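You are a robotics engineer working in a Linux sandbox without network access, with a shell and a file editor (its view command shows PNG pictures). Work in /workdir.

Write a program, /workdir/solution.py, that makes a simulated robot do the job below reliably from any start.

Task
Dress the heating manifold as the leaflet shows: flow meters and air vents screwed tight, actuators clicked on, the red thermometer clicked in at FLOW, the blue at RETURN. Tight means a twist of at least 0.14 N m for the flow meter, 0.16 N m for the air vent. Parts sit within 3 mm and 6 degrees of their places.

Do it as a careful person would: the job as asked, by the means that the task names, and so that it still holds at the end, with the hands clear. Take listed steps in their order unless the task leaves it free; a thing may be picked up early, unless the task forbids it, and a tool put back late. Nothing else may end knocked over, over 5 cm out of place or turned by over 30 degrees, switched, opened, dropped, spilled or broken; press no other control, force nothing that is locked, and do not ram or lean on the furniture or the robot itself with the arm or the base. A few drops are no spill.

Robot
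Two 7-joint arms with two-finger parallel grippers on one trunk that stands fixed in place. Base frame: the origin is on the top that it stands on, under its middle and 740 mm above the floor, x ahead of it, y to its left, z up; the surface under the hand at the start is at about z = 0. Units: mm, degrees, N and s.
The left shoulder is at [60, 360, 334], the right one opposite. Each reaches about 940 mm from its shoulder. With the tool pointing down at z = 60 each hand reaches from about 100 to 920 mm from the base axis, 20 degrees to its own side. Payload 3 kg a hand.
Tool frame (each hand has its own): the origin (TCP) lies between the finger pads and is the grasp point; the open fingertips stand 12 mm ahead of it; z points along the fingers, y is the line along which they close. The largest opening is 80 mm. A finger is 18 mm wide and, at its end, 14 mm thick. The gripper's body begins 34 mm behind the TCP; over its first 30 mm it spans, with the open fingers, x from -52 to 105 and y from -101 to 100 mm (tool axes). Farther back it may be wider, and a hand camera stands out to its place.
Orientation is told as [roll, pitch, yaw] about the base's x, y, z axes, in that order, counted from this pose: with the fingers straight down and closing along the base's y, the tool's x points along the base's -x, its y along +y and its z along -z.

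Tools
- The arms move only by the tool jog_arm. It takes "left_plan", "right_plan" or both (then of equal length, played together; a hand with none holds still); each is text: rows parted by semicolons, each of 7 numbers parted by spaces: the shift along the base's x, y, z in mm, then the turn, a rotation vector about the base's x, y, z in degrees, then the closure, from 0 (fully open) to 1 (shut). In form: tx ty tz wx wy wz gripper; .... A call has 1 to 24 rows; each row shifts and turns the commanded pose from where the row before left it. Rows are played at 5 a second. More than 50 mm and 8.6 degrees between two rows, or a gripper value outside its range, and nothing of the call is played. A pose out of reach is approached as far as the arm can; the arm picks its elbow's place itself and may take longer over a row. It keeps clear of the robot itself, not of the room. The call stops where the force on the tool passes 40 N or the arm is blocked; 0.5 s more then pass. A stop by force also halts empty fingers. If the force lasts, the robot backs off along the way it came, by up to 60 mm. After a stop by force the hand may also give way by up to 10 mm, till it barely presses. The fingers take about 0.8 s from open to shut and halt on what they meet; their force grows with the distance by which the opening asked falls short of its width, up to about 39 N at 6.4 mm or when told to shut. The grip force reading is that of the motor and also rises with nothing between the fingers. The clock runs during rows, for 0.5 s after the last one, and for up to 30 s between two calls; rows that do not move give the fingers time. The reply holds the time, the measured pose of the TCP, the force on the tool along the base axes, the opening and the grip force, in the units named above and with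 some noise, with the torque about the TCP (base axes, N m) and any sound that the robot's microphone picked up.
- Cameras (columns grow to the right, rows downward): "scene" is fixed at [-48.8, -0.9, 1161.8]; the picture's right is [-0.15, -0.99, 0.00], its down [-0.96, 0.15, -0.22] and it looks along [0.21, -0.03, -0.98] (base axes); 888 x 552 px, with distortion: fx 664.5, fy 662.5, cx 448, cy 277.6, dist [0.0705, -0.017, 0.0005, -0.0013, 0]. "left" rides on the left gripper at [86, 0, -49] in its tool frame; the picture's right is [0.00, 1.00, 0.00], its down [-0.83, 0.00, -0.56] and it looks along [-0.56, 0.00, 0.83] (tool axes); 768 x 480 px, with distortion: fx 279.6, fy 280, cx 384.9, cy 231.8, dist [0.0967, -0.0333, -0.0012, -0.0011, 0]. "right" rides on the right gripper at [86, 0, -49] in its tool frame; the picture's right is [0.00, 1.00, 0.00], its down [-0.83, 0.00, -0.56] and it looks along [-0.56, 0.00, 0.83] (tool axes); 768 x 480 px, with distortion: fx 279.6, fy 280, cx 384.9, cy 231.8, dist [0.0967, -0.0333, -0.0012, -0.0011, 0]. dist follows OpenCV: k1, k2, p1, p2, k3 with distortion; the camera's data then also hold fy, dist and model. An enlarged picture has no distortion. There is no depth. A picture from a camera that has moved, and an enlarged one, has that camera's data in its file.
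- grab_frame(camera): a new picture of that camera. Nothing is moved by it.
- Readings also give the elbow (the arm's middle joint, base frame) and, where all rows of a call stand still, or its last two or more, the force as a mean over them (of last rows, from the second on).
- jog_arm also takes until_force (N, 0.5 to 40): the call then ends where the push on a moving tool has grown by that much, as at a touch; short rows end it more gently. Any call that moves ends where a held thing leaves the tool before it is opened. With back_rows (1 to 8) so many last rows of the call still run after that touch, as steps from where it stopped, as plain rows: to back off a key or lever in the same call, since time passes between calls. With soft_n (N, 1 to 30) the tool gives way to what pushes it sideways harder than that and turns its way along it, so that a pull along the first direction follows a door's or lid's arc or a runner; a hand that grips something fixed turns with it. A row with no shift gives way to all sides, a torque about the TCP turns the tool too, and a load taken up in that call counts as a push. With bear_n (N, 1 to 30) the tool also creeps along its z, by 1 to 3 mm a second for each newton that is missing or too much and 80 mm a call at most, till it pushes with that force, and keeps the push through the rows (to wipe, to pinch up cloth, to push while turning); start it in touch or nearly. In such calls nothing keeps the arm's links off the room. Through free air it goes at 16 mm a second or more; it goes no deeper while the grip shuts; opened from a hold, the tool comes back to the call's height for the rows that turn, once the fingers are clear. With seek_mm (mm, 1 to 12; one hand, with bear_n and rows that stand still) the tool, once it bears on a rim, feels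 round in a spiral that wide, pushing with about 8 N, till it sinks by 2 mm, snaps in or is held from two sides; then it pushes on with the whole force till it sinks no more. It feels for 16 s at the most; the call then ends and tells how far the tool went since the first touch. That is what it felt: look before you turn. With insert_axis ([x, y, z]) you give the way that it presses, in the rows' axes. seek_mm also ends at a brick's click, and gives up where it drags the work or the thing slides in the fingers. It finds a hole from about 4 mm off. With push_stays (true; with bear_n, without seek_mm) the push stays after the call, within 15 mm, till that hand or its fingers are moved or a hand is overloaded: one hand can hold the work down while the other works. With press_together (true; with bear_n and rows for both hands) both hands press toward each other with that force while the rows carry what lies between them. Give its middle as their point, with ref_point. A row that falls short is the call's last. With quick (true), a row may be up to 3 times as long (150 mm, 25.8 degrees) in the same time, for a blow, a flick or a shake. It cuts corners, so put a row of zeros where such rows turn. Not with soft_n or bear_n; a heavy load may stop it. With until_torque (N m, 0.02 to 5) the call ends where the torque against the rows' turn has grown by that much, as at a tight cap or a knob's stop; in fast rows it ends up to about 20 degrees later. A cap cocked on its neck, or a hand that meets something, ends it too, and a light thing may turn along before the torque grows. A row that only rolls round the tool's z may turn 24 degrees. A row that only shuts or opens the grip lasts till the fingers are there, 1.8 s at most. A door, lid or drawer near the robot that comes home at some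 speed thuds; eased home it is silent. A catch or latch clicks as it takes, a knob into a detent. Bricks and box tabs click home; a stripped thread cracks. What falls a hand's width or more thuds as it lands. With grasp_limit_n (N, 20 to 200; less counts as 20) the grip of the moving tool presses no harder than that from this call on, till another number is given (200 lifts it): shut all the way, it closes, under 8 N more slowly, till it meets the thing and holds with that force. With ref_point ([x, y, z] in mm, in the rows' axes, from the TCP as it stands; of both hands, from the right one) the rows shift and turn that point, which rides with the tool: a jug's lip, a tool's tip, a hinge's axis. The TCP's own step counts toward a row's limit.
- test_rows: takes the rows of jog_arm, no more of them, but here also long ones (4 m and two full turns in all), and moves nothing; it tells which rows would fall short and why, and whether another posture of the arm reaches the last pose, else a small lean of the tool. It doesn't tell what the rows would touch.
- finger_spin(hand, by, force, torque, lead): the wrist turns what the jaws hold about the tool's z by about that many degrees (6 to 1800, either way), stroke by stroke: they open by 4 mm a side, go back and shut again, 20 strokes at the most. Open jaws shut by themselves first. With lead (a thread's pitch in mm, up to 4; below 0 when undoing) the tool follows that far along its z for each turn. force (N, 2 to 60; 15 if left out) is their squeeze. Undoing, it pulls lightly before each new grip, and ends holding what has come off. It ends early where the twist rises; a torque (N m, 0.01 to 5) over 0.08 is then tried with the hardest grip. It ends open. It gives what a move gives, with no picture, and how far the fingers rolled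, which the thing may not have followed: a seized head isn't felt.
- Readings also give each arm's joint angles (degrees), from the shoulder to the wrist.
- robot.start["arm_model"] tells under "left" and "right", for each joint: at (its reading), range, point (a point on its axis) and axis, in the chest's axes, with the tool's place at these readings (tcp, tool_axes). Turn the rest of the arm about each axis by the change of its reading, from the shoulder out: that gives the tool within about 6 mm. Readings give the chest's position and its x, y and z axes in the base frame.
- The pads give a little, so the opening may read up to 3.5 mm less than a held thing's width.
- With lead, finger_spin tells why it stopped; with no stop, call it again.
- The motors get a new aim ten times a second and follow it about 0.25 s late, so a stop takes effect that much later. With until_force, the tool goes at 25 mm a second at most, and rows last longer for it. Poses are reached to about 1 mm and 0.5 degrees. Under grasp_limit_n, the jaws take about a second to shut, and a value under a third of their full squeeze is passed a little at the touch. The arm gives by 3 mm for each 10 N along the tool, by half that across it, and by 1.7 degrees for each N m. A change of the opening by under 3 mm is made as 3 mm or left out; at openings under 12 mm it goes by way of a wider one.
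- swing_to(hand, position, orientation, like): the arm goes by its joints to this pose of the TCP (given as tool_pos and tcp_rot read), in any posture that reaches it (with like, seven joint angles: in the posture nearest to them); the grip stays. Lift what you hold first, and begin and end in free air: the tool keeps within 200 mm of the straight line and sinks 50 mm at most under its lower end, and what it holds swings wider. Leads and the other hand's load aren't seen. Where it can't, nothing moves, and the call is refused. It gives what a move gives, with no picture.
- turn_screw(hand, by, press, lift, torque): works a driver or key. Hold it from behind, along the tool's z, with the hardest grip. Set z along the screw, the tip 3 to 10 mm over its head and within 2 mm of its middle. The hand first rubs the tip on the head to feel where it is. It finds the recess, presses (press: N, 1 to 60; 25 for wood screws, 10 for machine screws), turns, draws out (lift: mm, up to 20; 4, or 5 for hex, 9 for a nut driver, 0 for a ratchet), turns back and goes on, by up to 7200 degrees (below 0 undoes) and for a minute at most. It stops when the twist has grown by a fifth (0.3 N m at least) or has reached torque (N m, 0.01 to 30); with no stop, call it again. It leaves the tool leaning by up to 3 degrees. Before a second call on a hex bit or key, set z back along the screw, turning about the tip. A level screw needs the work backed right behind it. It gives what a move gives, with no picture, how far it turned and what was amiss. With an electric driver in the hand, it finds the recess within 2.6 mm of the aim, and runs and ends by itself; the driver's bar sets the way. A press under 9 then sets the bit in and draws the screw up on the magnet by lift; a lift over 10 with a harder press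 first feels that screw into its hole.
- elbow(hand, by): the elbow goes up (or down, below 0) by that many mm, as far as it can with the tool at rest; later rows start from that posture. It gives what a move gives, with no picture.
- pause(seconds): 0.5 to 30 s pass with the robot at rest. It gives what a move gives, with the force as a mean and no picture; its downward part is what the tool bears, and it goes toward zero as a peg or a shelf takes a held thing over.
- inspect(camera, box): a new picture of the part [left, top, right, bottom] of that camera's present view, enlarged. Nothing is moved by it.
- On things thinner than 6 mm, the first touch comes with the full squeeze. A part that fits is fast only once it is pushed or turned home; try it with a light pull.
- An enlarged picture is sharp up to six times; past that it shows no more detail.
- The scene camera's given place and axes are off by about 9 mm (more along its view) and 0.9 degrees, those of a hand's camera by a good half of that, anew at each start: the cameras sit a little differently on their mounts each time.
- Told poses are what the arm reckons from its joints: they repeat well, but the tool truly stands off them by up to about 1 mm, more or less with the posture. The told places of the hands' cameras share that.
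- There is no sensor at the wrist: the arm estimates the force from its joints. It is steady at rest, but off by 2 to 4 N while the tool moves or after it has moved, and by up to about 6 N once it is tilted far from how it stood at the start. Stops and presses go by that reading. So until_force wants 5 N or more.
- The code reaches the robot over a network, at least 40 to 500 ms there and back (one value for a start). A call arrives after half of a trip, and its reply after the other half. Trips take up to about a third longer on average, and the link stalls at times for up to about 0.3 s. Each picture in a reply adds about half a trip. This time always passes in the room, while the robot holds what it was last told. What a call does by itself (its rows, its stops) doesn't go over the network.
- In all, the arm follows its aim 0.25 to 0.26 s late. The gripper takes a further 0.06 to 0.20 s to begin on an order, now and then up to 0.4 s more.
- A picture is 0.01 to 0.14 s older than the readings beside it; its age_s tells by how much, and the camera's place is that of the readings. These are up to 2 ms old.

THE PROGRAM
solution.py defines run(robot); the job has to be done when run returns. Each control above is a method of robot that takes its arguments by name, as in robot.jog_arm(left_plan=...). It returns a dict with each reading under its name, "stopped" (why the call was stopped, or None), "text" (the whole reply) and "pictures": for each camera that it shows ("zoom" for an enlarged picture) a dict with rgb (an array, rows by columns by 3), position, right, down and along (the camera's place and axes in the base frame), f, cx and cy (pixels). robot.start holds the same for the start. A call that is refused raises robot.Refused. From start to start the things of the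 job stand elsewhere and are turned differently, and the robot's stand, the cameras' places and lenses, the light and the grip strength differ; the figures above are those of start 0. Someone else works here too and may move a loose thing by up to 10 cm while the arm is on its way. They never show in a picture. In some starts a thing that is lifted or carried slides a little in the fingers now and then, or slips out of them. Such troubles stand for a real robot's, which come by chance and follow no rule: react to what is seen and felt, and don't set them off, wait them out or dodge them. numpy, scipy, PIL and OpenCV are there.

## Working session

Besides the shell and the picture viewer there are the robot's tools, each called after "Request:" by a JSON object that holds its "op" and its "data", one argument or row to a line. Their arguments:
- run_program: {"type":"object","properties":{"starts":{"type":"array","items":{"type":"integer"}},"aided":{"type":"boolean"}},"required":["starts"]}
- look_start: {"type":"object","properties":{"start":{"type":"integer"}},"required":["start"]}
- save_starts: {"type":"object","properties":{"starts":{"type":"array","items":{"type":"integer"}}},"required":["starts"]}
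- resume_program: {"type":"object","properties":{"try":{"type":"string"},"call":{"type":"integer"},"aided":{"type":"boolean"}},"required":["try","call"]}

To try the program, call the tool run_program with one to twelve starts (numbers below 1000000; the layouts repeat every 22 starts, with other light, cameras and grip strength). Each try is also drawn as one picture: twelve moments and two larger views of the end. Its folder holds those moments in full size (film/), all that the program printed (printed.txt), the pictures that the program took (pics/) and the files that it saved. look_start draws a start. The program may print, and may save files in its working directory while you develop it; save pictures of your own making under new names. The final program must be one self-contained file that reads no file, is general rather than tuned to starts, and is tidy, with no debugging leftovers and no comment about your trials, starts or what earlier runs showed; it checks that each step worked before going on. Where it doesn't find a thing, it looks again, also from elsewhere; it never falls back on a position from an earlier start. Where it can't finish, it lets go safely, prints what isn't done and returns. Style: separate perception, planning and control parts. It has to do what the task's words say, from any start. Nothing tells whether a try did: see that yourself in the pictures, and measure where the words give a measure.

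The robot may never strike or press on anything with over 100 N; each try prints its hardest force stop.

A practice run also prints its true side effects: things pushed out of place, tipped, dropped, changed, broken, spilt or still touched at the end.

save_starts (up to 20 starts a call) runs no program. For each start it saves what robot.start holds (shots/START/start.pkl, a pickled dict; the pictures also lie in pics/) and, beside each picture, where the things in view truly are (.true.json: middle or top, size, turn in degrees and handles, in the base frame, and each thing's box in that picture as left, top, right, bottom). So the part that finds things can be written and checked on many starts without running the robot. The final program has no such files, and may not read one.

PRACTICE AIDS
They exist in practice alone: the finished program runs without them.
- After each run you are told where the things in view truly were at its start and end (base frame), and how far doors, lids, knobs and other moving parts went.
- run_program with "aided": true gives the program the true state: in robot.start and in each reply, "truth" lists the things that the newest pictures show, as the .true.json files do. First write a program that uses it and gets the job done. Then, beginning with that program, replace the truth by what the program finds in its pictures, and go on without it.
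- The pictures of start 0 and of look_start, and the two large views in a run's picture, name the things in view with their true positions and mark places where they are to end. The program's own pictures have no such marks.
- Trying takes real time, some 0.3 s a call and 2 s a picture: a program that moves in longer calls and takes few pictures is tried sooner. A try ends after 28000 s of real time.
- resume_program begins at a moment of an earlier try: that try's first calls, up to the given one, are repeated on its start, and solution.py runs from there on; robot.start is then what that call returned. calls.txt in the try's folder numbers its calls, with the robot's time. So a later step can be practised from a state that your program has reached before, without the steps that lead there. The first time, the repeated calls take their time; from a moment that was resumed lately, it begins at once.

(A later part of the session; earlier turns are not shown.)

```bash
cd /workdir; cat src/20_view.py src/30_find.py
```

```text
# ======================================================================================
# Perception
# ======================================================================================


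class Camera:
    """What is learnt about a hand camera: its error on the mount and the colour that the table has for it."""

    def __init__(self):
        self.error = Pose(np.zeros(3))
        self.table = None


class View:
    """One picture, the camera's place and the known solids that may hide things in it."""

    def __init__(self, picture, camera, screens=()):
        self.rgb, self.camera, self.screens = picture["rgb"], camera, list(screens)
        axes = np.transpose([picture["right"], picture["down"], picture["along"]])
        self.told = Pose(picture["position"], Rotation.from_matrix(axes).as_matrix())
        self.focal = np.array([picture["f"], picture.get("fy", picture["f"])])
        self.centre = np.array([picture["cx"], picture["cy"]])
        self.lens = np.array(picture.get("dist", np.zeros(5)), float)
        self.size = np.array(self.rgb.shape[1::-1])
        self.smoothed = {}

    @property
    def pose(self):
        return self.told * self.camera.error

    def image(self, local):
        """Pixels of points that are given in the camera's frame."""
        depth = np.maximum(local[..., 2], 1.0)
        x, y = local[..., 0] / depth, local[..., 1] / depth
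        k1, k2, p1, p2, k3 = self.lens
        r2 = np.minimum(x * x + y * y, 2.6)
        gain = 1 + r2 * (k1 + r2 * (k2 + r2 * k3))
        bent = [x * gain + 2 * p1 * x * y + p2 * (r2 + 2 * x * x), y * gain + 2 * p2 * x * y + p1 * (r2 + 2 * y * y)]
        return np.stack(bent, -1) * self.focal + self.centre

    def rays(self, pixels):
        matrix = np.array([[self.focal[0], 0, self.centre[0]], [0, self.focal[1], self.centre[1]], [0, 0, 1]])
        flat = cv2.undistortPoints(np.reshape(pixels, (-1, 1, 2)).astype(float), matrix, self.lens)[:, 0]
        return np.c_[flat, np.ones(len(flat))] @ self.pose.R.T

    def on_level(self, pixels, z):
        rays = self.rays(pixels)
        return self.pose.p + rays * ((z - self.pose.p[2]) / np.minimum(rays[:, 2:], -1e-6))

    def scale(self, point):
        """Pixels to the millimetre at a point."""
        return self.focal[0] / max(self.pose.local(point)[2], 1.0)

    def behind(self, solids):
        """The same picture, with more things that may hide parts of it."""
        view = copy.copy(self)
        view.screens = self.screens + list(solids)
        vars(view).pop("depth", None)
        return view

    @cached_property
    def depth(self):
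        """How far the sight is free, at every fourth pixel."""
        columns, rows = (np.arange(2, size, 4) for size in self.size)
        rays, free = self.rays(grid(rows, columns)[:, ::-1]), np.full(len(rows) * len(columns), 1e4)
        for solid in self.screens:
            free = np.minimum(free, solid.first_hit(self.pose.p, rays))
        return cv2.erode(free.reshape(len(rows), -1).astype(np.float32), np.ones((3, 3)))

    def look(self, points):
        """The pixels of points, and whether each is in sight."""
        local = self.pose.local(points)
        pixels = self.image(local)
        cell = np.clip(pixels, 0, self.size - 1).astype(int) // 4
        inside = np.all((pixels > 5) & (pixels < self.size - 6), -1) & (local[..., 2] > 20)
        return pixels, inside & (local[..., 2] < self.depth[cell[..., 1], cell[..., 0]] + 6)

    def tones(self, blur):
        """Logarithms of brightness, of red over green and of green over blue."""
        blur = round(max(blur, 0.6) * 2) / 2
        if blur not in self.smoothed:
            mix = np.array([[0.2, 0.4, 0.1], [1, -1, 0], [0, 1, -1]], np.float32)
            self.smoothed[blur] = cv2.GaussianBlur(np.log(self.rgb + np.float32(12)) @ mix.T, (0, 0), blur)
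        return self.smoothed[blur]

    @cached_property
    def colours(self):
        """For each pixel, how much it looks like BRASS, RED, BLUE and PALE; the table is the reference."""
        red, yellow = np.moveaxis(self.tones(1)[..., 1:] - self.camera.table, -1, 0)
        is_red, is_blue = ramp(red - 0.3 * yellow, 0.2, 0.45), ramp(red + yellow, -0.7, -0.95)
        is_brass = ramp(yellow, 0.12, 0.35) * (1 - is_red)
        is_pale = ramp(red + yellow, -0.1, -0.25) * (1 - is_blue) * (1 - is_red)
        return np.dstack([is_brass, is_red, is_blue, is_pale]).astype(np.float32)


def sample(image, pixels):
    flat = pixels.reshape(-1, pixels.shape[-2], 2).astype(np.float32)
    values = cv2.remap(image, flat, None, cv2.INTER_LINEAR, borderMode=cv2.BORDER_REPLICATE)
    return values.reshape(*pixels.shape[:-1], -1)


def learn_table(camera, views):
    """Most of the ground in front of the robot is bare table."""
    ground = grid(np.arange(150, 600, 10), np.arange(-550, 550, 10), [0])
    tones = []
    for view in views:
        pixels, seen = view.look(ground)
        tones.append(sample(view.tones(1), pixels)[seen, 1:])
    camera.table = np.median(np.vstack(tones), 0)


def across(view, points, tangents):
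    """Unit vectors in the picture at right angles to an outline."""
    ahead, here = (view.image(view.pose.local(p)) for p in (points + 0.1 * tangents, points))
    return unit(ahead - here)[:, ::-1] * [1, -1]


def match_edges(view, shape, pose, reach):
    """Pairs points of a shape's outline with the nearest clear edges in the picture."""
    scale = view.scale(pose.at(shape.height / 2))
    points, tangents = shape.edges(pose, view.pose.p, max(1.0, 1.5 / scale))
    pixels, seen = view.look(points)
    if seen.sum() < 10:
        return None
    points, pixels, normals = points[seen], pixels[seen], across(view, points[seen], tangents[seen])
    reach = max(reach * scale, 1.0)
    steps = np.arange(-np.ceil(2 * reach) - 2, np.ceil(2 * reach) + 3) / 2
    line = pixels[:, None] + normals[:, None] * steps[:, None]
    beside = normals[:, None, ::-1] * [1, -1] * max(0.4 * scale, 0.7)
    tones = view.tones(min(0.4 * scale, 1.5))
    profile = sum(sample(tones, line + side * beside) for side in (-1, 0, 1)) / 3
    slope = np.linalg.norm(profile[:, 2:] - profile[:, :-2], axis=2)
    before, here, after, steps = slope[:, :-2], slope[:, 1:-1], slope[:, 2:], steps[2:-2]
    merit = np.minimum(here, 0.3) * ((here > before) & (here >= after)) * np.exp(-(steps / reach) ** 2)
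    best = np.arange(len(points)), merit.argmax(1)
    bend = np.minimum(before[best] - 2 * here[best] + after[best], -1e-9)
    found = pixels + normals * (steps[best[1]] + 0.25 * (before[best] - after[best]) / bend)[:, None]
    clear = merit[best] > 0.012
    return pose.local(points[clear]), normals[clear], found[clear], reach


def fit(arrange, spreads, reaches):
    """Finds the numbers with which outlines lie best on the edges in their pictures.

    arrange(numbers) lists (view, shape, pose); the numbers start at zero and are expected within spreads."""
    spreads, numbers = np.array(spreads, float), np.zeros(len(spreads))
    for reach in reaches:
        matches = [match_edges(*sighting, reach) for sighting in arrange(numbers)]

        def misses(trial):
            rows = [np.zeros(0)]
            for (view, _, pose), match in zip(arrange(trial), matches):
                if match:
                    points, normals, found, pixels = match
                    rows.append(np.sum((view.image(view.pose.local(pose(points))) - found) * normals, 1) / pixels)
            return np.concatenate(rows) * 2.5

        miss = misses(numbers)
        slopes = np.column_stack([(misses(numbers + step) - miss) / 0.01 for step in np.diag(spreads) * 0.01])
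        change = np.zeros(len(spreads))
        for _ in range(4):
            weighted = slopes.T / (1 + (miss + slopes @ change) ** 2) / 10
            change = -np.linalg.solve(weighted @ slopes + np.eye(len(change)), weighted @ miss + numbers / spreads)
        numbers = numbers + change * spreads
    return numbers


def flat_pose(x, y, heading):
    return Pose([x, y, 0], turn(heading * UP))


def find_manifold(views):
    """Slides the pattern of brass fittings and bare steel over the pictures."""
    plain = Manifold(Pose(-Manifold.MIDDLE * [1, 1, 0]))
    brass = np.array([pose.at(shape.height / 2) for shape, pose in plain.fittings])
    steel = plain.pose(grid([plain.RETURN, plain.FLOW], [25, -25, -75, -125, -185], [plain.BAR]))
    xs, ys = np.arange(0, 720, 3.0), np.arange(-600, 600, 3.0)
    maps = []
    for colour, level in ((BRASS, brass[0, 2]), (PALE, plain.BAR)):
        looks = [(view, *view.look(grid(xs, ys, [level]).reshape(len(xs), -1, 3))) for view in views]
        total = sum(sample(view.colours, pixels)[..., colour] * seen for view, pixels, seen in looks)
        maps.append(cv2.GaussianBlur(total / (sum(seen for *_, seen in looks) + 0.1), (0, 0), 1.5).astype(np.float32))
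    best = (0.0, None)
    for heading in span(60, 3):
        score = 1.0
        for image, points in zip(maps, (brass, steel)):
            shifts = np.round(flat_pose(0, 0, heading)(points)[:, :2] / 3).astype(int)
            score = score * sum(np.roll(image, -shift, (0, 1)) for shift in shifts) / len(shifts)
        i, j = np.unravel_index(score.argmax(), score.shape)
        if score[i, j] > best[0]:
            best = (score[i, j], flat_pose(xs[i], ys[j], heading) * plain.pose)
    return Manifold(best[1]) if best[0] > 0.3 else None


def align_view(view, manifold):
    """The shift of the manifold over the table with which its fittings look most like brass in one view."""
    shifts = grid(span(18, 1.5), span(18, 1.5), [0])
    score = np.zeros(len(shifts))
    for shape, pose in manifold.fittings:
        points, _, areas = shape.skin(pose, view.pose.p, 4.0)
        pixels, seen = view.look(points + shifts[:, None])
        score += (sample(view.colours, pixels)[..., BRASS] * seen) @ areas
    return shifts[score.argmax()]


def calibrate(camera, views, manifold):
    """Finds the error of one camera's mount together with the manifold's exact pose."""
    feet = np.array([pose.p for _, pose in manifold.fittings])
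    views = [view for view in views if view.look(feet + 10 * UP)[1].sum() >= 4]
    targets = [unit(view.pose.local(feet + align_view(view, manifold))) for view in views]
    spreads = np.array([10, 10, 3, 6, 6, 6, 0.7, 0.7, 0.7])

    def arrange(numbers):
        camera.error = Pose(numbers[3:6], turn(numbers[6:]))
        return Manifold(manifold.pose * flat_pose(*numbers[:3]))

    def misses(numbers):
        points = np.array([pose.p for _, pose in arrange(numbers).fittings])
        rows = [(unit(view.pose.local(points)) - target).ravel() * 100 for view, target in zip(views, targets)]
        return np.concatenate([*rows, numbers / spreads])

    rough = least_squares(misses, np.zeros(len(spreads)), loss="soft_l1").x

    def sightings(numbers):
        fittings = arrange(rough + numbers).fittings
        return [(view, shape, pose) for view in views for shape, pose in fittings]

    return arrange(rough + fit(sightings, spreads, (3, 2.5, 2, 1.5, 1, 0.7, 0.7)))


def find_leaflet(views, manifold):
    """The leaflet stands behind the manifold, more or less to one side."""
    usual = manifold.pose * Leaflet.USUAL
    ys = span(600, 2)
    strip = usual(grid([0], ys, [10, 25, 40, 55]).reshape(len(ys), -1, 3))
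    looks = [(view, *view.look(strip)) for view in views]
    pale = sum(np.sum((sample(view.colours, pixels)[..., PALE] - 0.5) * seen, 1) for view, pixels, seen in looks)
    pale /= sum(seen.sum(1) for *_, seen in looks) + 0.1
    rough = usual * Pose(EY * ys[np.convolve(pale, np.ones(int(Leaflet.width / 2)), "same").argmax()])

    def place(numbers):
        return rough.turned(turn(numbers[2] * UP), rough.p).shifted([*numbers[:2], 0])

    return place(fit(lambda numbers: [(view, Leaflet, place(numbers)) for view in views], (10, 10, 3), (12, 8, 5, 3)))


LIKELY = 0.45
IN_PLACE = np.zeros((1, 3))


def colour_match(view, kind, pose, shifts):
    """For each shift of a pose: how well the part's faces have their colours, and how much of them is in sight."""
    points, colours, areas = kind.skin(pose, view.pose.p, 3.5)
    pixels, seen = view.look(points + shifts[:, None])
    agree = np.take_along_axis(sample(view.colours, pixels), colours[None, :, None], 2)[..., 0]
    weights = seen * areas / np.sqrt(np.bincount(colours, areas))[colours]
    return np.sum(agree * weights, 1) / (weights.sum(1) + 1e-6), seen @ areas / areas.sum()


def edge_match(view, kind, pose, shifts, tolerance):
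    """For each shift of a pose: how much of the part's outline lies on edges of the picture."""
    points, tangents = kind.edges(pose, view.pose.p, 3.5)
    pixels, seen = view.look(points + shifts[:, None])
    scale = view.scale(kind.middle(pose))
    blur = max(tolerance * scale, 1.0)
    normals = across(view, points, tangents) * 1.3 * blur
    tones = view.tones(blur * 0.8)
    over, along = (np.linalg.norm(sample(tones, pixels + way) - sample(tones, pixels - way), axis=2)
                   for way in (normals, normals[:, ::-1] * [1, -1]))
    flat = pixels[len(shifts) // 2] / scale
    weights = seen / np.sum(ramp(np.linalg.norm(flat - flat[:, None], axis=2), 3, 0), 1)
    return np.sum(ramp(over - 2 * along, 0.01, 0.1) * weights, 1) / (weights.sum(1) + 1e-6)


def likeness(view, kind, pose, shifts=IN_PLACE, tolerance=0.7):
    """For each shift of a pose: how well the picture shows the part there (0 to 1), and how much of it is in sight."""
    colour, in_sight = colour_match(view, kind, pose, shifts)
    return np.sqrt(colour * edge_match(view, kind, pose, shifts, tolerance)), in_sight


def best_views(views, kind, pose, count):
    """The views that show most of a part, and show it largest."""
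    probes = pose(grid([-kind.radius, kind.radius], [-kind.radius, kind.radius], [0.3, 0.9]) * [0.7, 0.7, kind.height])
    merits = []
    for view in views:
        steep = unit(view.pose.p - pose.p)[2]
        merits.append(view.look(probes)[1].mean() ** 3 * view.scale(pose.p) * ramp(steep, 0.2, 0.8))
    return [views[i] for i in np.argsort(merits)[::-1][:count] if merits[i] > 0.25 * max(merits) > 0]


def judge(views, kind, pose, shifts=IN_PLACE, tolerance=0.7):
    """The likeness over several views, for each shift."""
    if not views:
        return np.zeros(len(shifts))
    scores, weights = np.moveaxis([likeness(view, kind, pose, shifts, tolerance) for view in views], 1, 0)
    return np.sum(scores * weights ** 2, 0) / np.maximum(np.sum(weights ** 2, 0), 0.3 * len(views))


def refine(views, shape, pose, spreads, reaches, frame=np.eye(3)):
    """Fits a pose to the pictures. The spreads are those of its shift and its turn, in the axes of frame."""
    middle = pose.at(shape.height / 2)

    def place(numbers):
        return pose.turned(turn(frame @ numbers[3:]), middle).shifted(frame @ numbers[:3])

    return place(fit(lambda numbers: [(view, shape, place(numbers)) for view in views], spreads, reaches))


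def refine_resting(views, kind, pose, reaches=(2.5, 1.8, 1.2, 0.8)):
    """Fits a part that rests on the table. Only a thermometer may lean on something at an angle of its own."""
    tilt = angle_between(pose.axis, UP)
    if 20 < tilt < 70:
        return refine(views, kind, pose, (4, 4, 2, 8, 8, 10), reaches)
    fitted = refine(views, kind, pose, (4, 4, 0.4, 0.4, 0.4, 10), reaches)
    if tilt <= 20:
        return Pose([*kind.middle(fitted)[:2], pose.p[2]])
    return kind.resting(kind.middle(fitted), direction(heading_of(fitted.axis), kind.lying))


def colour_peaks(views, colour, level, size, cells):
    """The cells over which the views agree most on a colour at some height."""
    total, count = np.zeros((2, *cells.shape[:2]), np.float32)
    for view in views:
        pixels, seen = view.look(cells + level * UP)
        total += sample(view.colours, pixels)[..., colour] * seen
        count += seen
    pitch = np.linalg.norm(cells[0, 0] - cells[0, 1])
    share = cv2.GaussianBlur(total / np.maximum(count, 1), (0, 0), 0.75 * size / pitch)
    return cells[(share >= cv2.dilate(share, np.ones((7, 7)))) & (share > 0.08)]


def rests(kind, manifold):
    """The ways in which a part may rest, each as its poses over the origin for all headings."""
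    ways = [[kind.resting(np.zeros(2))]]
    if kind in (RED_DIAL, BLUE_DIAL):
        ways = [[Pose(manifold.RACKED * UP)]]
    if kind.lying:
        ways.append([kind.resting(np.zeros(2), direction(heading, kind.lying)) for heading in range(0, 360, 15)])
    return ways


def guesses(views, kind, manifold, cells):
    """Rough poses of what might be parts of a kind."""
    colour, height = kind.mark
    shifts = grid(*[span(max(8, 0.7 * kind.radius), 2)] * 2, [0])
    for poses in rests(kind, manifold):
        for peak in colour_peaks(views, colour, poses[0].at(height)[2], kind.radius, cells):
            placed = [pose.shifted(peak - pose.at(height) * [1, 1, 0]) for pose in poses]
            chosen = best_views(views, kind, placed[0], 2)
            if judge(chosen, kind, placed[0], shifts, 2.0).max() < 0.15:
                continue
            scores = np.array([judge(chosen, kind, pose, shifts, 1.5) for pose in placed])
            best = scores.max(1)
            for i in np.argsort(best)[::-1]:
                if best[i] > max(0.3, 0.8 * best.max()) and best[i] >= max(best[i - 1], best[(i + 1) % len(best)]):
                    yield placed[i].shifted(shifts[scores[i].argmax()])


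def sunk_in(kind, pose, solids):
    """Whether a part would stand inside one of the solids."""
    core = pose(np.outer([kind.mark[1], 0.75 * kind.height], UP))
    return any(solid.distance(core).min() < 4 for solid in solids)


def find_parts(views, manifold, kinds, middle, reach, taken):
    """Lists (score, kind, pose) for the loose parts near a place and outside the taken room, the surest first."""
    xs, ys = (middle[i] + span(reach[i], 3) for i in range(2))
    cells = grid(xs, ys, [0]).reshape(len(xs), len(ys), 3)
    found = []
    for kind in kinds:
        for pose in guesses(views, kind, manifold, cells):
            if manifold.on_table(pose.p) and not sunk_in(kind, pose, taken):
                chosen = best_views(views, kind, pose, 4)
                pose = refine_resting(chosen, kind, pose)
                found.append((float(judge(chosen, kind, pose)[0]), kind, pose))
    kept, taken = [], list(taken)
    for score, kind, pose in sorted(found, key=lambda entry: -entry[0]):
        if score > LIKELY and not sunk_in(kind, pose, taken):
            kept.append((score, kind, pose))
            taken += [solid.moved(pose) for solid in kind.solids]
    return kept


def is_gone(views, kind, pose):
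    """Whether the pictures have a good sight of a part's place and do not show it there."""
    clear = [view for view in best_views(views, kind, pose, 3)
             if likeness(view, kind, pose)[1][0] > 0.9 and view.scale(pose.p) > 0.7]
    shifts = grid(span(3, 1.5), span(3, 1.5), [0])
    return bool(clear) and max(judge([view], kind, pose, shifts).max() for view in clear) < 0.8 * LIKELY


def locate_resting(views, kind, pose):
    """The exact pose of a part that rests about where it is expected, and how sure that is."""
    shifts = grid(span(6, 1), span(6, 1), [0])
    pose = pose.shifted(shifts[judge(views, kind, pose, shifts, 1.0).argmax()])
    pose = refine_resting(views, kind, pose, (2, 1.5, 1, 0.7, 0.5))
    return pose, float(judge(views, kind, pose, tolerance=0.5)[0])


def locate_held(view, kind, pose, tool):
    """The exact pose of a part between the fingers, where it may have slid or swung, and how sure that is.
    A grey part is told by its outline alone, since what lies behind it is often grey as well."""

    def merit(candidate, shifts, tolerance):
        colour = 1.0 if kind.mark[0] == PALE else colour_match(view, kind, candidate, shifts)[0]
        slide = np.linalg.norm(kind.middle(candidate) + shifts - kind.middle(pose), axis=1)
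        return (np.sqrt(colour) * edge_match(view, kind, candidate, shifts, tolerance)
                - slide / 80 - angle_between(candidate.axis, pose.axis) / 150)

    shifts, starts = grid(span(8, 1), [0], span(11, 1)) @ tool.R.T, []
    for swing in span(20, 5):
        swung = pose.turned(turn(swing * tool.R[:, 1]), tool.p)
        merits = merit(swung, shifts, 0.7)
        starts.append((merits.max(), swung.shifted(shifts[merits.argmax()])))
    starts = [pose] + [start for _, start in sorted(starts, key=lambda entry: -entry[0])[:4]]
    fits = [refine([view], kind, start, (3, 0.7, 3, 0.7, 4, 0.7), (2, 1.5, 1, 0.7, 0.5, 0.4), tool.R) for start in starts]
    best = max(fits, key=lambda fitted: merit(fitted, IN_PLACE, 0.3)[0])
    return best, float(edge_match(view, kind, best, IN_PLACE, 0.4)[0])


def locate_guide(view, shape, pose):
    """The shift over the table that puts a stud, a well or a fitted part where the picture shows it."""
    return refine([view], shape, pose, (1.5, 1.5, 0.1, 0.1, 0.1, 0.1), (2, 1.5, 1, 0.7, 0.5)).p - pose.p


def locate_fitted(view, kind, pose):
    """The pose of a part on its guide, where it may stand too high, and how sure that is."""
    rises = grid([0], [0], np.arange(-2, 16, 0.5))
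    pose = pose.shifted(rises[judge([view], kind, pose, rises, 0.5).argmax()])
    pose = refine([view], kind, pose, (0.3, 0.3, 2, 1, 1, 0.1), (1.2, 0.8, 0.6, 0.4))
    return pose, float(judge([view], kind, pose, tolerance=0.5)[0])
```

```bash
cd /workdir; cat src/40_chain.py src/45_world.py
```

```text
# ======================================================================================
# Planning
# ======================================================================================


class Chain:
    """Kinematics of one arm. The first three axes meet in the shoulder, the fifth and sixth in the wrist."""

    MARGIN = 4.0
    EASE = np.array([20, 20, 20, 8, 20, 15, 20])

    def __init__(self, model, chest):
        self.zero = np.array(model["at"], float)
        self.low, self.high = np.array(model["range"], float).T + [[self.MARGIN], [-self.MARGIN]]
        self.points = chest(model["point"])
        self.axes = unit(np.array(model["axis"]) @ chest.R.T)
        self.tool = chest * Pose(model["tcp"], Rotation.from_matrix(np.transpose(model["tool_axes"])).as_matrix())
        self.shoulder = self.points[0]
        self.neutral = np.array([10.0, -25.0, 0.0, 135.0, 0.0, 80.0, 0.0])

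    def forward(self, q):
        """The tool's pose and each joint's point."""
        R, shift, points = np.eye(3), np.zeros(3), np.empty((7, 3))
        for i, change in enumerate(q - self.zero):
            points[i] = R @ self.points[i] + shift
            R = R @ turn(self.axes[i] * change)
            shift = points[i] - R @ self.points[i]
        return Pose(shift, R) * self.tool, points

    def _pair(self, i, a, b, branch):
        """Turns of joints i and i + 1 that together take a to b."""
        u, v = self.axes[i], self.axes[i + 1]
        rest = np.sum(a * a, -1) - (b @ u) ** 2 - (a @ v) ** 2
        between = np.outer(b @ u, u) + np.outer(a @ v, v) + np.outer(branch * np.sqrt(rest), np.cross(u, v))
        return angle_about(u, between, b), angle_about(v, a, between)

    def _postures(self, target, rolls):
        """All postures that reach a pose of the tool with the last joint at one of the given angles."""
        shoulder, elbow, wrist, flange = self.points[[0, 3, 4, 6]]
        roll, hand_branch, arm_branch = grid(rolls, [1, -1], [1, -1]).T
        change = np.zeros((7, len(roll)))
        change[6] = roll - self.zero[6]
        motion = target * self.tool.inverse()
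        R = motion.R @ turns(self.axes[6], -change[6])
        upper, lower, reach = shoulder - elbow, wrist - elbow, shoulder - motion(flange) - R @ (wrist - flange)
        with np.errstate(invalid="ignore"):
            cosine = (upper @ upper + lower @ lower - np.sum(reach * reach, 1)) / 2
            opening = np.degrees(np.arccos(cosine / np.linalg.norm(upper) / np.linalg.norm(lower)))
            change[3] = angle_about(self.axes[3], lower, upper) - opening
            unbend = turns(self.axes[3], -change[3])
            change[4:6] = self._pair(4, np.einsum("nij,ni->nj", R, reach), unbend @ upper - lower, hand_branch)
            R = R @ turns(self.axes[5], -change[5]) @ turns(self.axes[4], -change[4]) @ unbend
            change[0:2] = self._pair(0, np.tile(self.axes[2], (len(R), 1)), R @ self.axes[2], arm_branch)
            twist = turns(self.axes[1], -change[1]) @ turns(self.axes[0], -change[0]) @ R
            change[2] = angle_about(self.axes[2], self.axes[1], twist @ self.axes[1])
            middle = (self.low + self.high) / 2
            q = (self.zero + change.T - middle + 180) % 360 - 180 + middle
            return q[np.all((q >= self.low) & (q <= self.high), 1)]

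    def awkwardness(self, q):
        """Grows with the elbow's swing to the side, the wrist's twist and the nearness of a joint's limit."""
        tight = ramp(np.minimum(q - self.low, self.high - q), self.EASE, 0)
        swing = np.abs(q[..., 2]) * ramp(np.abs(q[..., 1]), -1, 10)
        return swing / 60 + np.abs(q[..., 4]) / 200 + np.sum(tight ** 2, -1)

    def solve(self, target, near=None):
        """The easiest posture for a pose of the tool, or the one nearest to a given posture; None if out of reach."""
        rolls = np.arange(self.low[6], self.high[6], 3) if near is None else near[6] + span(45, 3)
        for _ in range(2):
            found = self._postures(target, rolls)
            if not len(found):
                return None
            q = found[np.argmin(self.awkwardness(found) if near is None else np.sum((found - near) ** 2, 1))]
            rolls = q[6] + span(3, 0.125)
        return q


@dataclass(eq=False)
class Part:
    kind: Kind
    pose: Pose
    seated: bool = False

    @property
    def solids(self):
        return [solid.moved(self.pose) for solid in self.kind.solids]

    @property
    def middle(self):
        return self.kind.middle(self.pose)


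@cache
def hand_points(opening):
    return np.vstack([solid.surface(11) for solid in HAND] + [solid.surface(7) for solid in fingers(opening)])


def load_points(kind, pose):
    return pose(np.vstack([solid.surface(7) for solid in kind.solids]))


class Obstacles:
    """A set of solids, and how far points keep from them."""

    FAR = 60.0

    def __init__(self, solids):
        self.solids = solids
        self.p, self.R = (np.array([getattr(solid.pose, name) for solid in solids]) for name in "pR")
        self.half = np.array([solid.half for solid in solids])

    def _box_gaps(self, points):
        local = np.abs((points - self.p[:, None]) @ self.R)
        return np.linalg.norm(np.maximum(local - self.half[:, None], 0), axis=2)

    def gap(self, points, radii=0.0):
        """The least distance between the solids and balls round the points, FAR at the most."""
        cells = np.round(points / 50)
        _, first = np.unique(cells @ [1e6, 1e3, 1], return_index=True)
        bounds = self._box_gaps(cells[first] * 50).min(1) - 44 - np.max(radii)
        least = self.FAR
        for i in np.argsort(bounds):
            if bounds[i] >= least or least < 0:
                break
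            least = min(least, np.min(self.solids[i].distance(points) - radii))
        return least


class World:
    """Everything that is known to be on the table, and where the arms are."""

    def __init__(self, chains):
        self.chains, self.joints = chains, {}
        self.manifold, self.leaflet, self.parts = None, None, []
        self.surveyed = False
        self.barred = {side: [] for side in HANDS}

    def furniture(self):
        if self.manifold is None:
            return list(STAND)
        leaflet = [Leaflet.solid(self.leaflet)] if self.leaflet else []
        return STAND + self.manifold.solids + leaflet

    def unknown(self):
        """Room that has to stay free until it has been looked at."""
        if self.surveyed:
            return []
        low = Solid.box((-200, 900), (-900, 900), (-50, 90))
        if self.manifold is None:
            return [low, Solid.box((590, 900), (-900, 900), (0, 280)), Solid.box((-200, 900), (-900, -520), (0, 2000))]
        return [low, Leaflet.solid((self.manifold.pose * Leaflet.USUAL).shifted(-20 * EX), wider=150)]

    def parked(self, side):
        """A folded posture high above the arm's own base, with the hand's flat side toward the wall."""
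        return np.array([-5.0 if side == "left" else 5.0, -45.0, 0.0, 100.0, 0.0, 55.0, -90.0])

    def arm_solids(self, side, parked=False):
        joints = self.parked(side) if parked else self.joints[side]
        tool, points = self.chains[side].forward(joints)
        links = [Solid.rod(a - 50 * unit(b - a), b + 50 * unit(b - a), radius)
                 for a, b, radius in ((points[0], points[3], 90), (points[3], points[4], 80))]
        pivot = 130 * direction(joints[0] + 90)
        return links + [Solid.rod(points[0] - pivot, points[0] + pivot, 65), Solid.rod(tool.at(12), tool.at(-270), 115)]

    def things(self, but=()):
        """The solids of all that stands on the table."""
        fittings = self.manifold.fittings if self.manifold else []
        return (self.furniture() + [Solid.rod(pose.p, pose.at(shape.height), shape.radius) for shape, pose in fittings]
                + [solid for part in self.parts if part not in but for solid in part.solids])

    def obstacles(self, side, but=()):
        """What one arm has to keep clear of."""
        return Obstacles(self.things(but) + self.unknown() + self.arm_solids(other(side)))

    def loose(self, kind):
        return [part for part in self.parts if part.kind is kind and not part.seated]

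    def missing(self):
        """The kinds of which not all parts have been found."""
        return [kind for kind in KINDS if sum(part.kind is kind for part in self.parts) < kind.count]


def other(side):
    return HANDS[1 - HANDS.index(side)]


def arm_gap(chain, q, obstacles):
    """How far the elbow, the forearm and the wrist keep from the table and the obstacles."""
    tool, points = chain.forward(q)
    elbow, wrist = points[3], points[4]
    balls = np.vstack([np.linspace(elbow, wrist, 7), tool.at(-210), tool([40, -40, -135]), tool([40, 40, -135])])
    radii = np.array([80, 80, 75, 70, 70, 70, 65, 60, 35, 35])
    return min(obstacles.gap(balls, radii), np.min(balls[:, 2] - radii))


class Router:
    """Finds ways for one arm through free air, as postures that are joined by straight lines in joint space."""

    GAP = 15.0

    def __init__(self, world, side, body, but=()):
        self.chain, self.body, self.obstacles = world.chains[side], body, world.obstacles(side, but)

    def gap(self, q):
        points = self.chain.forward(q)[0](self.body)
        return min(self.obstacles.gap(points), points[:, 2].min(), arm_gap(self.chain, q, self.obstacles))

    def _leg(self, a, b):
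        """Postures along a straight leg, closer together where it passes near something; None if it is blocked."""
        count = int(np.abs(b - a).max() / 4) + 2
        line = np.linspace(a, b, count)
        ends = [min(self.GAP, self.gap(q)) - 2 for q in (a, b)]
        stops, last, least = [], a, np.inf
        for i, q in enumerate(line[1:], 1):
            gap = self.gap(q)
            if gap < min(self.GAP, ends[0] + 2 * i, ends[1] + 2 * (count - 1 - i)):
                return None
            least = min(least, gap)
            if i == count - 1 or np.abs(q - last)[:6].max() > (60 if least >= Obstacles.FAR else 25):
                stops.append(q)
                last, least = q, np.inf
        return stops

    def _raised(self, q, height):
        """A posture like q with the tool at a height, and drawn in toward the arm's easy reach."""
        tool, shoulder = self.chain.forward(q)[0], self.chain.shoulder
        out = (tool.p - shoulder) * [1, 1, 0]
        reach = np.linalg.norm(out)
        pull = unit(out) * (np.clip(reach, 400, 480) - reach) * ramp(height, 200, 320)
        return self.chain.solve(tool.shifted(pull + max(0.0, height - tool.p[2]) * UP), q)

    def _simple_ways(self, start, goal):
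        ways = [[]]
        for height in (200, 280, 380):
            first, last = self._raised(start, height), self._raised(goal, height)
            ways += [[first], [last], [first, last]]
        ways += [[*way[:1], self.chain.neutral, *way[1:]] for way in ways[::3]]
        return [way for way in ways if all(q is not None for q in way)]

    def _explored_ways(self, start, goal):
        """Grows a tree of free legs from either end until the two meet."""
        random, trees = np.random.default_rng(0), ([[start]], [[goal]])
        for i in range(600):
            own, far = trees[i % 2], trees[1 - i % 2]
            aim = random.choice([start, goal, self.chain.neutral]) + random.normal(0, [35, 25, 20, 25, 50, 35, 50])
            path = min(own, key=lambda path: np.linalg.norm(path[-1] - aim))
            q = np.clip(path[-1] + 40 * unit(aim - path[-1]), self.chain.low, self.chain.high)
            if self.gap(q) > self.GAP and self._leg(path[-1], q):
                own.append([*path, q])
                meeting = min(far, key=lambda path: np.linalg.norm(path[-1] - q))
                if self._leg(q, meeting[-1]):
                    way = [*path[1:], q, *meeting[:0:-1]]
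                    yield way[::-1] if i % 2 else way

    def route(self, start, goal):
        for way in itertools.chain(self._simple_ways(start, goal), self._explored_ways(start, goal)):
            stops = []
            for a, b in itertools.pairwise([start, *way, goal]):
                leg = self._leg(a, b)
                if leg is None:
                    break
                stops += leg
            else:
                return stops
        return None


def camera_over(target, distance, heading, lean):
    """The tool's pose with which its camera looks at a point, leaning from straight down toward a heading."""
    R = turn(heading * UP) @ turn((angle_between(HAND_CAMERA.axis, UP) - lean) * EY) @ TOOL_DOWN
    return Pose(target - R @ HAND_CAMERA.at(distance), R)


def vantages(world, side, target, distance, heading, lean, body):
    """Postures from which a hand camera sees a point, the nearest to the wanted view first."""
    router, found = Router(world, side, body), []
    for swing, tip, back in grid([0, 30, -30, 60, -60, 90, -90], [0, 12, 25], [1, 1.25]):
        tool = camera_over(target, distance * back, heading + swing, lean + tip)
        found.append((abs(swing) / 60 + tip / 20 + (back - 1) * 3, tool))
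    for _, tool in sorted(found, key=lambda entry: entry[0]):
        q = router.chain.solve(tool)
        if q is None or router.chain.awkwardness(q) > 1 or router.gap(q) < 35:
            continue
        if min(solid.first_hit(tool(HAND_CAMERA.p), (target - tool(HAND_CAMERA.p))[None])[0]
               for solid in world.furniture()) > 0.9:
            yield q
```

```bash
cd /workdir; cat src/50_plan.py src/60_arm.py
```

```text
@dataclass(frozen=True)
class Grip:
    """How the fingers hold a part: its width between them, the height on its axis where they meet it, how far they
    lean from the axis (the camera goes toward the top) and how far ahead of the TCP the axis passes.
    Skewed fingers come down turned about the vertical, and swing the part into line as they shut."""

    width: float
    height: float
    tilt: float = 0.0
    ahead: float = 0.0
    skew: float = 0.0
    endwise: bool = False

    @cached_property
    def held(self):
        """The part's pose in the tool's frame."""
        R = turn(90 * EY) @ turn(90 * UP) @ TOOL_DOWN if self.endwise else turn(self.tilt * EY) @ TOOL_DOWN
        return Pose(self.height * UP - self.ahead * R[:, 2], R).inverse()

    @property
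    def straddle(self):
        """The opening at which the fingers first touch the part."""
        skew = np.radians(abs(self.skew))
        return self.width / np.cos(skew) + 18 * np.tan(skew)

    @property
    def cost(self):
        """Skewed, slanted and shallow grips are less sure."""
        return abs(self.skew) / 50 + abs(np.sin(np.radians(2 * self.tilt))) / 4 + ramp(self.ahead, 6, 12) + self.endwise / 4


def fingertip_room(lean, above):
    """How far to draw leaning fingers back from a point so that their tips stay clear of the ground below it."""
    lean = np.radians(abs(lean))
    return max(0.0, 12 + 9 * np.tan(lean) - (above - 1.6) / np.cos(lean))


def upright_grips(width, height, tilts, ground=0.0):
    return [Grip(width, height, tilt, fingertip_room(tilt, height - ground)) for tilt in tilts]


def lying_grips(kind, width, heights, tilts, skews=(0,)):
    rest = kind.resting(np.zeros(2), direction(0, kind.lying))
    return [Grip(width, height, tilt, fingertip_room(kind.lying - abs(tilt), rest.at(height)[2]), skew)
            for skew in skews for height in heights for tilt in tilts]


def endwise_grips(kind):
    return [Grip(kind.height, kind.height / 2, ahead=ahead, endwise=True) for ahead in (2, 7)]


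SLANTS, ACROSS, SKEWS = (0, 15, -15, 25, -25, 35, 45), (90, -90, 70, -70, 110, -110), (0, 20, -20, 40, -40)
DIALS = (RED_DIAL, BLUE_DIAL)
# Grips with which a part can be fitted, put on its foot elsewhere, and moved as it lies; the best come first.
FITTING = {METER: [Grip(16, 44)], VENT: [Grip(32, 37)], COLLAR: [Grip(34, 20)], RING: [Grip(33, 14)],
           ACTUATOR: [Grip(41, 38)], **{kind: upright_grips(40, 28, SLANTS, 18.4) for kind in DIALS}}
STANDING = {METER: upright_grips(16, 44, SLANTS) + lying_grips(METER, 16, [42], [72, 77, 67]),
            VENT: upright_grips(32, 35, SLANTS) + lying_grips(VENT, 32, [34], [63, 55, 70]),
            ACTUATOR: upright_grips(41, 36, SLANTS) + lying_grips(ACTUATOR, 41, [35], [63, 55, 70]),
            COLLAR: upright_grips(34, 12, SLANTS), RING: upright_grips(33, 9.5, SLANTS), RED_DIAL: [], BLUE_DIAL: []}
SHIFTING = {METER: lying_grips(METER, 16, [36, 46], ACROSS, SKEWS) + lying_grips(METER, 24, [11], ACROSS, SKEWS),
            VENT: lying_grips(VENT, 32, [28], ACROSS, SKEWS[:3]) + endwise_grips(VENT),
            ACTUATOR: lying_grips(ACTUATOR, 41, [26], ACROSS, SKEWS[:3]) + endwise_grips(ACTUATOR),
            COLLAR: [], RING: [], **{kind: lying_grips(kind, 40, [25], [48, 30, 65]) for kind in DIALS}}


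@dataclass(eq=False)
class Seat:
    """Where a part ends, and the shape and pose of what it goes over or into there."""

    name: str
    kind: Kind
    pose: Pose
    guide: Lathe
    base: Pose
    part: Part = None

    @property
    def mouth(self):
        """How far above its place the part meets the guide."""
        return self.base.at(self.guide.height)[2] - self.pose.p[2]

    @property
    def drop(self):
        """How far above its place the part is let go: a flow meter is longer than the fingers."""
        return 5.0 if self.kind is COLLAR else 0.0


def leaflet_steps(manifold):
    """All seats, in the leaflet's order."""
    bars = {"FLOW": manifold.FLOW, "RETURN": manifold.RETURN}

    def row(kind, guide, bar):
        bases = [manifold.on_bar(bars[bar], y) for y in manifold.CIRCUITS]
        return [Seat(f"{kind.name} {i}", kind, base, guide, base) for i, base in enumerate(bases, 1)]

    def end(kind, guide, bar, y, height):
        return Seat(f"{kind.name} at {bar}", kind, manifold.on_bar(bars[bar], y, height), guide,
                    manifold.on_bar(bars[bar], y))

    return [*row(METER, manifold.METER_STUD, "FLOW"),
            *(end(VENT, manifold.VENT_STUD, bar, manifold.VENT_END, 0.0) for bar in bars),
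            *row(COLLAR, METER, "FLOW"),
            *(end(kind, manifold.WELL, bar, manifold.WELL_END, 1.6) for kind, bar in zip((RED_DIAL, BLUE_DIAL), bars)),
            *row(RING, manifold.VALVE, "RETURN"), *row(ACTUATOR, RING, "RETURN")]


@dataclass
class Stop:
    """A pose of the tool that is reached straight down from a posture above it, with the jaws at an opening."""

    tool: Pose
    rise: float
    joints: np.ndarray
    opening: float
    cost: float

    @property
    def hover(self):
        return self.tool.shifted(self.rise * UP)


@dataclass
class Move:
    """One part is taken up and brought to a goal: its seat, or a better place on the table."""

    side: str
    part: Part
    grip: Grip
    pick: Stop
    goal: Pose
    put: Stop
    seat: Seat = None

    @property
    def cost(self):
        return self.pick.cost + self.put.cost + self.grip.cost


class Reach:
    """The stops that one arm has for handling one part, with the other arm parked."""

    RISE = 65.0

    def __init__(self, world, side, part, coming=()):
        self.side, self.chain, self.kind = side, world.chains[side], part.kind
        self.obstacles = Obstacles([*world.things([part]), *world.arm_solids(other(side), parked=True), *coming])
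        self.barred = world.barred[side]

    def _room(self, tool, width, rise):
        """The gap that the hand keeps beside things on its way down, and the play of its jaws; None if it touches."""
        if tool.axis[2] > -0.25 or any(tool.is_near(barred, 15, 12) for barred in self.barred):
            return None
        best = None
        for play in (5, 8, 14):
            points = tool(hand_points(round(width + play)))
            if points[:, 2].min() < 1 or self.obstacles.gap(points) < 1:
                break
            room = self.obstacles.gap(np.vstack([points + up * UP for up in (6, rise / 2, rise)]))
            if room > play / 3:
                best = room, play
        return best

    def _stop(self, tool, opening, rise, cost):
        low = self.chain.solve(tool)
        high = None if low is None else self.chain.solve(tool.shifted(rise * UP), low)
        if high is None or np.abs(high - low).max() > 35:
            return None
        gap = min(arm_gap(self.chain, q, self.obstacles) for q in (low, high))
        awkward = max(self.chain.awkwardness(q) for q in (low, high))
        if gap < 8 or awkward > 1.6:
            return None
        return Stop(tool, rise, high, opening, cost + awkward + ramp(gap, 30, 8) / 2 + abs(low[6] + 45) / 600)

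    def _best(self, tools, width, rise):
        free = [(ramp(room[0], 14, 2) + 4 / room[1] - 0.3, width + room[1], tool)
                for tool in tools if (room := self._room(tool, width, rise))]
        best = None
        for cost, opening, tool in sorted(free, key=lambda entry: entry[0]):
            if best and best.cost < cost + 0.15:
                break
            stop = self._stop(tool, opening, rise, cost)
            if stop and (best is None or stop.cost < best.cost):
                best = stop
        return best

    def pick(self, grip, pose):
        if pose.axis[2] > 0.95:
            spins = np.arange(0, 360, 10)
        else:
            side = unit(np.cross(pose.axis, UP))
            pose = Pose(pose.p, np.column_stack([np.cross(side, pose.axis), side, pose.axis]))
            spins = np.r_[span(25, 5), 180 + span(25, 5)] if grip.endwise else (0, 180)
        tools = [pose * Pose(np.zeros(3), turn(spin * UP)) * grip.held.inverse() for spin in spins]
        return self._best([tool.turned(turn(grip.skew * UP), tool.p) for tool in tools], grip.straddle, self.RISE)

    def put(self, held, width, pose, headings, rise=RISE):
        middle = self.kind.middle(pose)
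        return self._best([pose.turned(turn(heading * UP), middle) * held.inverse() for heading in headings], width, rise)

    def over_seat(self, held, width, seat):
        return self.put(held, width, seat.pose.shifted(seat.drop * UP), np.arange(0, 360, 4), seat.mouth - seat.drop + 48)

    def free_spots(self, near):
        """Places on the table with room round them, those near a point and in easy reach first."""
        spots = grid(np.arange(180, 620, 50), np.arange(-550, 551, 50), [0])
        room = np.min([solid.distance(spots + 12 * UP) for solid in self.obstacles.solids], 0)
        reach = np.linalg.norm((spots - self.chain.shoulder)[:, :2], axis=1)
        cost = np.linalg.norm(spots - near, axis=1) / 400 + np.abs(reach - 440) / 150 + 2 * ramp(room, 130, 55)
        order = np.argsort(cost)
        return spots[order][room[order] > 55]


class Planner:
    """Chooses the next move toward filling a seat: fit a part, else stand one up, else shift one into the open.
    The coming solids are those of parts that will be on the manifold when it is this seat's turn."""

    def __init__(self, world, seat, coming=()):
        self.seat = seat
        self.now = cache(lambda side, part: Reach(world, side, part))
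        self.then = cache(lambda side, part: Reach(world, side, part, coming))
        self.seating = cache(lambda side, part, grip: self.then(side, part).over_seat(grip.held, grip.width, seat))

    def fits(self, part, pose):
        """Ways to fit a part from a pose; more slanted grips are tried only while none is easy."""
        moves = []
        for grip in FITTING[part.kind]:
            for side in HANDS:
                pick = self.then(side, part).pick(grip, pose)
                if pick and (put := self.seating(side, part, grip)):
                    moves.append(Move(side, part, grip, pick, self.seat.pose, put, self.seat))
            if any(move.cost < 1.2 for move in moves):
                break
        return moves

    def _picks(self, table, part, pose):
        """The easiest ways to take a part up with the grips of a table, some for each arm."""
        ways = []
        for side in HANDS:
            picks = [(pick.cost + grip.cost, side, grip, pick) for grip in table[part.kind]
                     if (pick := self.now(side, part).pick(grip, pose))]
            ways += sorted(picks, key=lambda entry: entry[0])[:2]
        return [entry[1:] for entry in sorted(ways, key=lambda entry: entry[0])]

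    def stands(self, part, pose):
        """Ways to put a part on its foot where it can be fitted from."""
        for side, grip, pick in self._picks(STANDING, part, pose):
            reach, moves = self.now(side, part), []
            for spot in reach.free_spots(pose.p)[:50]:
                goal = part.kind.resting(spot)
                put = reach.put(grip.held, grip.width, goal, np.arange(0, 360, 20))
                if put and put.cost < 1.6 and any(move.pick.cost < 1 for move in self.fits(part, goal)):
                    moves.append(Move(side, part, grip, pick, goal, put))
                    if put.cost < 0.7 or len(moves) == 5:
                        break
            if moves:
                return moves
        return []

    def shifts(self, part, pose):
        """A way to lay a part down where it can be stood up or fitted from."""
        middle = part.kind.middle(pose)
        for side, grip, pick in self._picks(SHIFTING, part, pose):
            reach, lying = self.now(side, part), pick.tool * grip.held
            for spot, heading in itertools.product(reach.free_spots(middle)[:10], (0, 60, -60, 120, -120, 180)):
                goal = lying.turned(turn(heading * UP), middle).shifted((spot - middle) * [1, 1, 0])
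                put = reach.put(grip.held, grip.width, goal, [0])
                if put and put.cost < 1.2 and any(move.pick.cost < 1 for move in
                                                  self.fits(part, goal) or self.stands(part, goal)):
                    return [Move(side, part, grip, pick, goal, put)]
        return []

    def next_move(self, parts):
        if not any(self.seating(side, parts[0], grip) for grip in FITTING[self.seat.kind] for side in HANDS):
            return None
        for ways in (self.fits, self.stands, self.shifts):
            moves = [move for part in parts for move in ways(part, part.pose)]
            if moves:
                return min(moves, key=lambda move: move.cost)
        return None


# ======================================================================================
# Control
# ======================================================================================

STILL = np.zeros(6)


class Trouble(Exception):
    """A step did not go as planned."""


class OutOfReach(Trouble):
    """An arm cannot get to where it was sent."""


@dataclass
class Load:
    """What a gripper holds: the part, its pose in the tool's frame and its width between the fingers."""

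    part: Part
    held: Pose
    width: float


class Link:
    """Passes calls to the robot, and keeps its newest readings and what it has heard."""

    def __init__(self, robot):
        self.robot = robot
        self.readings, self.heard = dict(robot.start), ""

    def __call__(self, name, **arguments):
        try:
            reply = getattr(self.robot, name)(**arguments)
        except self.robot.Refused as refusal:
            raise Trouble(f"{name} was refused: {refusal}") from None
        if "time" in reply:
            self.readings = reply
            self.heard += "".join(line for line in reply["text"].splitlines() if line.startswith("heard"))
        return reply


class Arm:
    """One arm with its gripper and its camera. Its aim is the pose that it was last told to hold."""

    def __init__(self, link, side):
        self.link, self.side, self.camera = link, side, Camera()
        start = link.robot.start
        chest = Pose(start["chest position"], np.transpose(start["chest axes"]))
        self.chain = Chain(start["arm_model"][side], chest)
        self.aim, self.opening = self.pose, self.width
        self.load, self.manifold = None, None

    def _read(self, name):
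        return np.array(self.link.readings[f"{self.side}_{name}"], float)

    @property
    def pose(self):
        R = Rotation.from_euler("xyz", self._read("tcp_rot"), degrees=True).as_matrix()
        return Pose(self._read("tool_pos"), R @ TOOL_DOWN)

    @property
    def joints(self):
        return self._read("joint angles")

    @property
    def width(self):
        return float(self._read("grip_width"))

    def jog(self, rows, **options):
        closure = np.clip(1 - self.opening / 80, 0, 1)
        plan = ";".join(" ".join(f"{value:.3f}" for value in (*row, closure)) for row in rows)
        reply = self.link("jog_arm", **{f"{self.side}_plan": plan}, **options)
        for row in rows:
            self.aim = Pose(self.aim.p + row[:3], turn(row[3:]) @ self.aim.R)
        if reply["stopped"] or "bear_n" in options or not self.pose.is_near(self.aim, 4, 3):
            self.aim = self.pose
        self._check_load()
        return reply

    def line(self, target, step=30.0, **options):
        """Moves straight toward a pose."""
        offset = self.aim.offset_to(target)
        count = int(max(np.linalg.norm(offset[:3]) / step, np.linalg.norm(offset[3:]) / 8)) + 1
        self.jog([offset / count] * min(count, 23) + [STILL], **options)

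    def settle(self, target):
        """Moves straight through free air to a pose, as exactly as the arm can."""
        self.line(target)
        if not self.pose.is_near(target, 1.3, 1):
            self.aim = self.pose
            self.line(target)
        if not self.pose.is_near(target, 2, 1.5):
            raise OutOfReach(f"the {self.side} arm does not get to its place")

    def roll(self, angle):
        """Turns the tool about its own axis, the way that tightens a screw if the angle is positive."""
        count = int(abs(angle) / 15) + 1
        self.jog([np.r_[0, 0, 0, self.aim.axis * angle / count]] * count + [STILL])

    def push(self, force, rows=8, **options):
        """Bears straight down with a force."""
        self.jog([STILL] * rows, bear_n=force, insert_axis=[0, 0, -1], **options)

    def spin(self, angle, **options):
        """Turns a screw in by strokes and ends open; tells whether the twist rose."""
        reply = self.link("finger_spin", hand=self.side, by=round(angle), **options)
        self.aim, self.opening = self.pose, self.width
        return any(word in (reply["stopped"] or "") for word in ("twist", "too hard"))

    def swing(self, q):
        target = self.chain.forward(q)[0]
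        rpy = Rotation.from_matrix(target.R @ TOOL_DOWN.T).as_euler("xyz", degrees=True)
        reply = self.link("swing_to", hand=self.side, position=target.p.round(2).tolist(),
                          orientation=rpy.round(3).tolist(), like=np.round(q, 1).tolist())
        self.aim = target if self.pose.is_near(target, 4, 3) and not reply["stopped"] else self.pose
        self._check_load()
        if not self.pose.is_near(target, 10, 5):
            raise OutOfReach(f"the {self.side} arm stopped on its way: {reply['stopped']}")

    def _check_load(self):
        if self.load and self.width < self.load.width / 2:
            name, self.load = self.load.part.kind.name, None
            raise Trouble(f"the {name} slipped out of the fingers")

    def grip(self, force=200):
        self.opening = 0.0
        self.jog([STILL] * 2, grasp_limit_n=force)

    def open(self, width):
        self.load, self.opening = None, width
        self.jog([STILL] * 2)

    def _view(self, picture, screens):
        return View(picture, self.camera, [solid.moved(self.pose) for solid in fingers(self.width)] + screens)

    def picture(self, screens):
        return self._view(self.link("grab_frame", camera=self.side)["pictures"][self.side], screens)

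    def close_up(self, point, radius, screens):
        """An enlarged picture of a ball round a point."""
        lens = self._view(self.link.robot.start["pictures"][self.side], [])
        local = (self.pose * HAND_CAMERA * self.camera.error).local(point)
        half = np.minimum(lens.focal[0] * radius / max(local[2], 20) * np.array([1.6, 1]), lens.size / 2)
        middle = np.clip(lens.image(local), half, lens.size - half)
        box = np.round(np.r_[middle - half, middle + half]).astype(int).tolist()
        return self._view(self.link("inspect", camera=self.side, box=box)["pictures"]["zoom"], screens)
```

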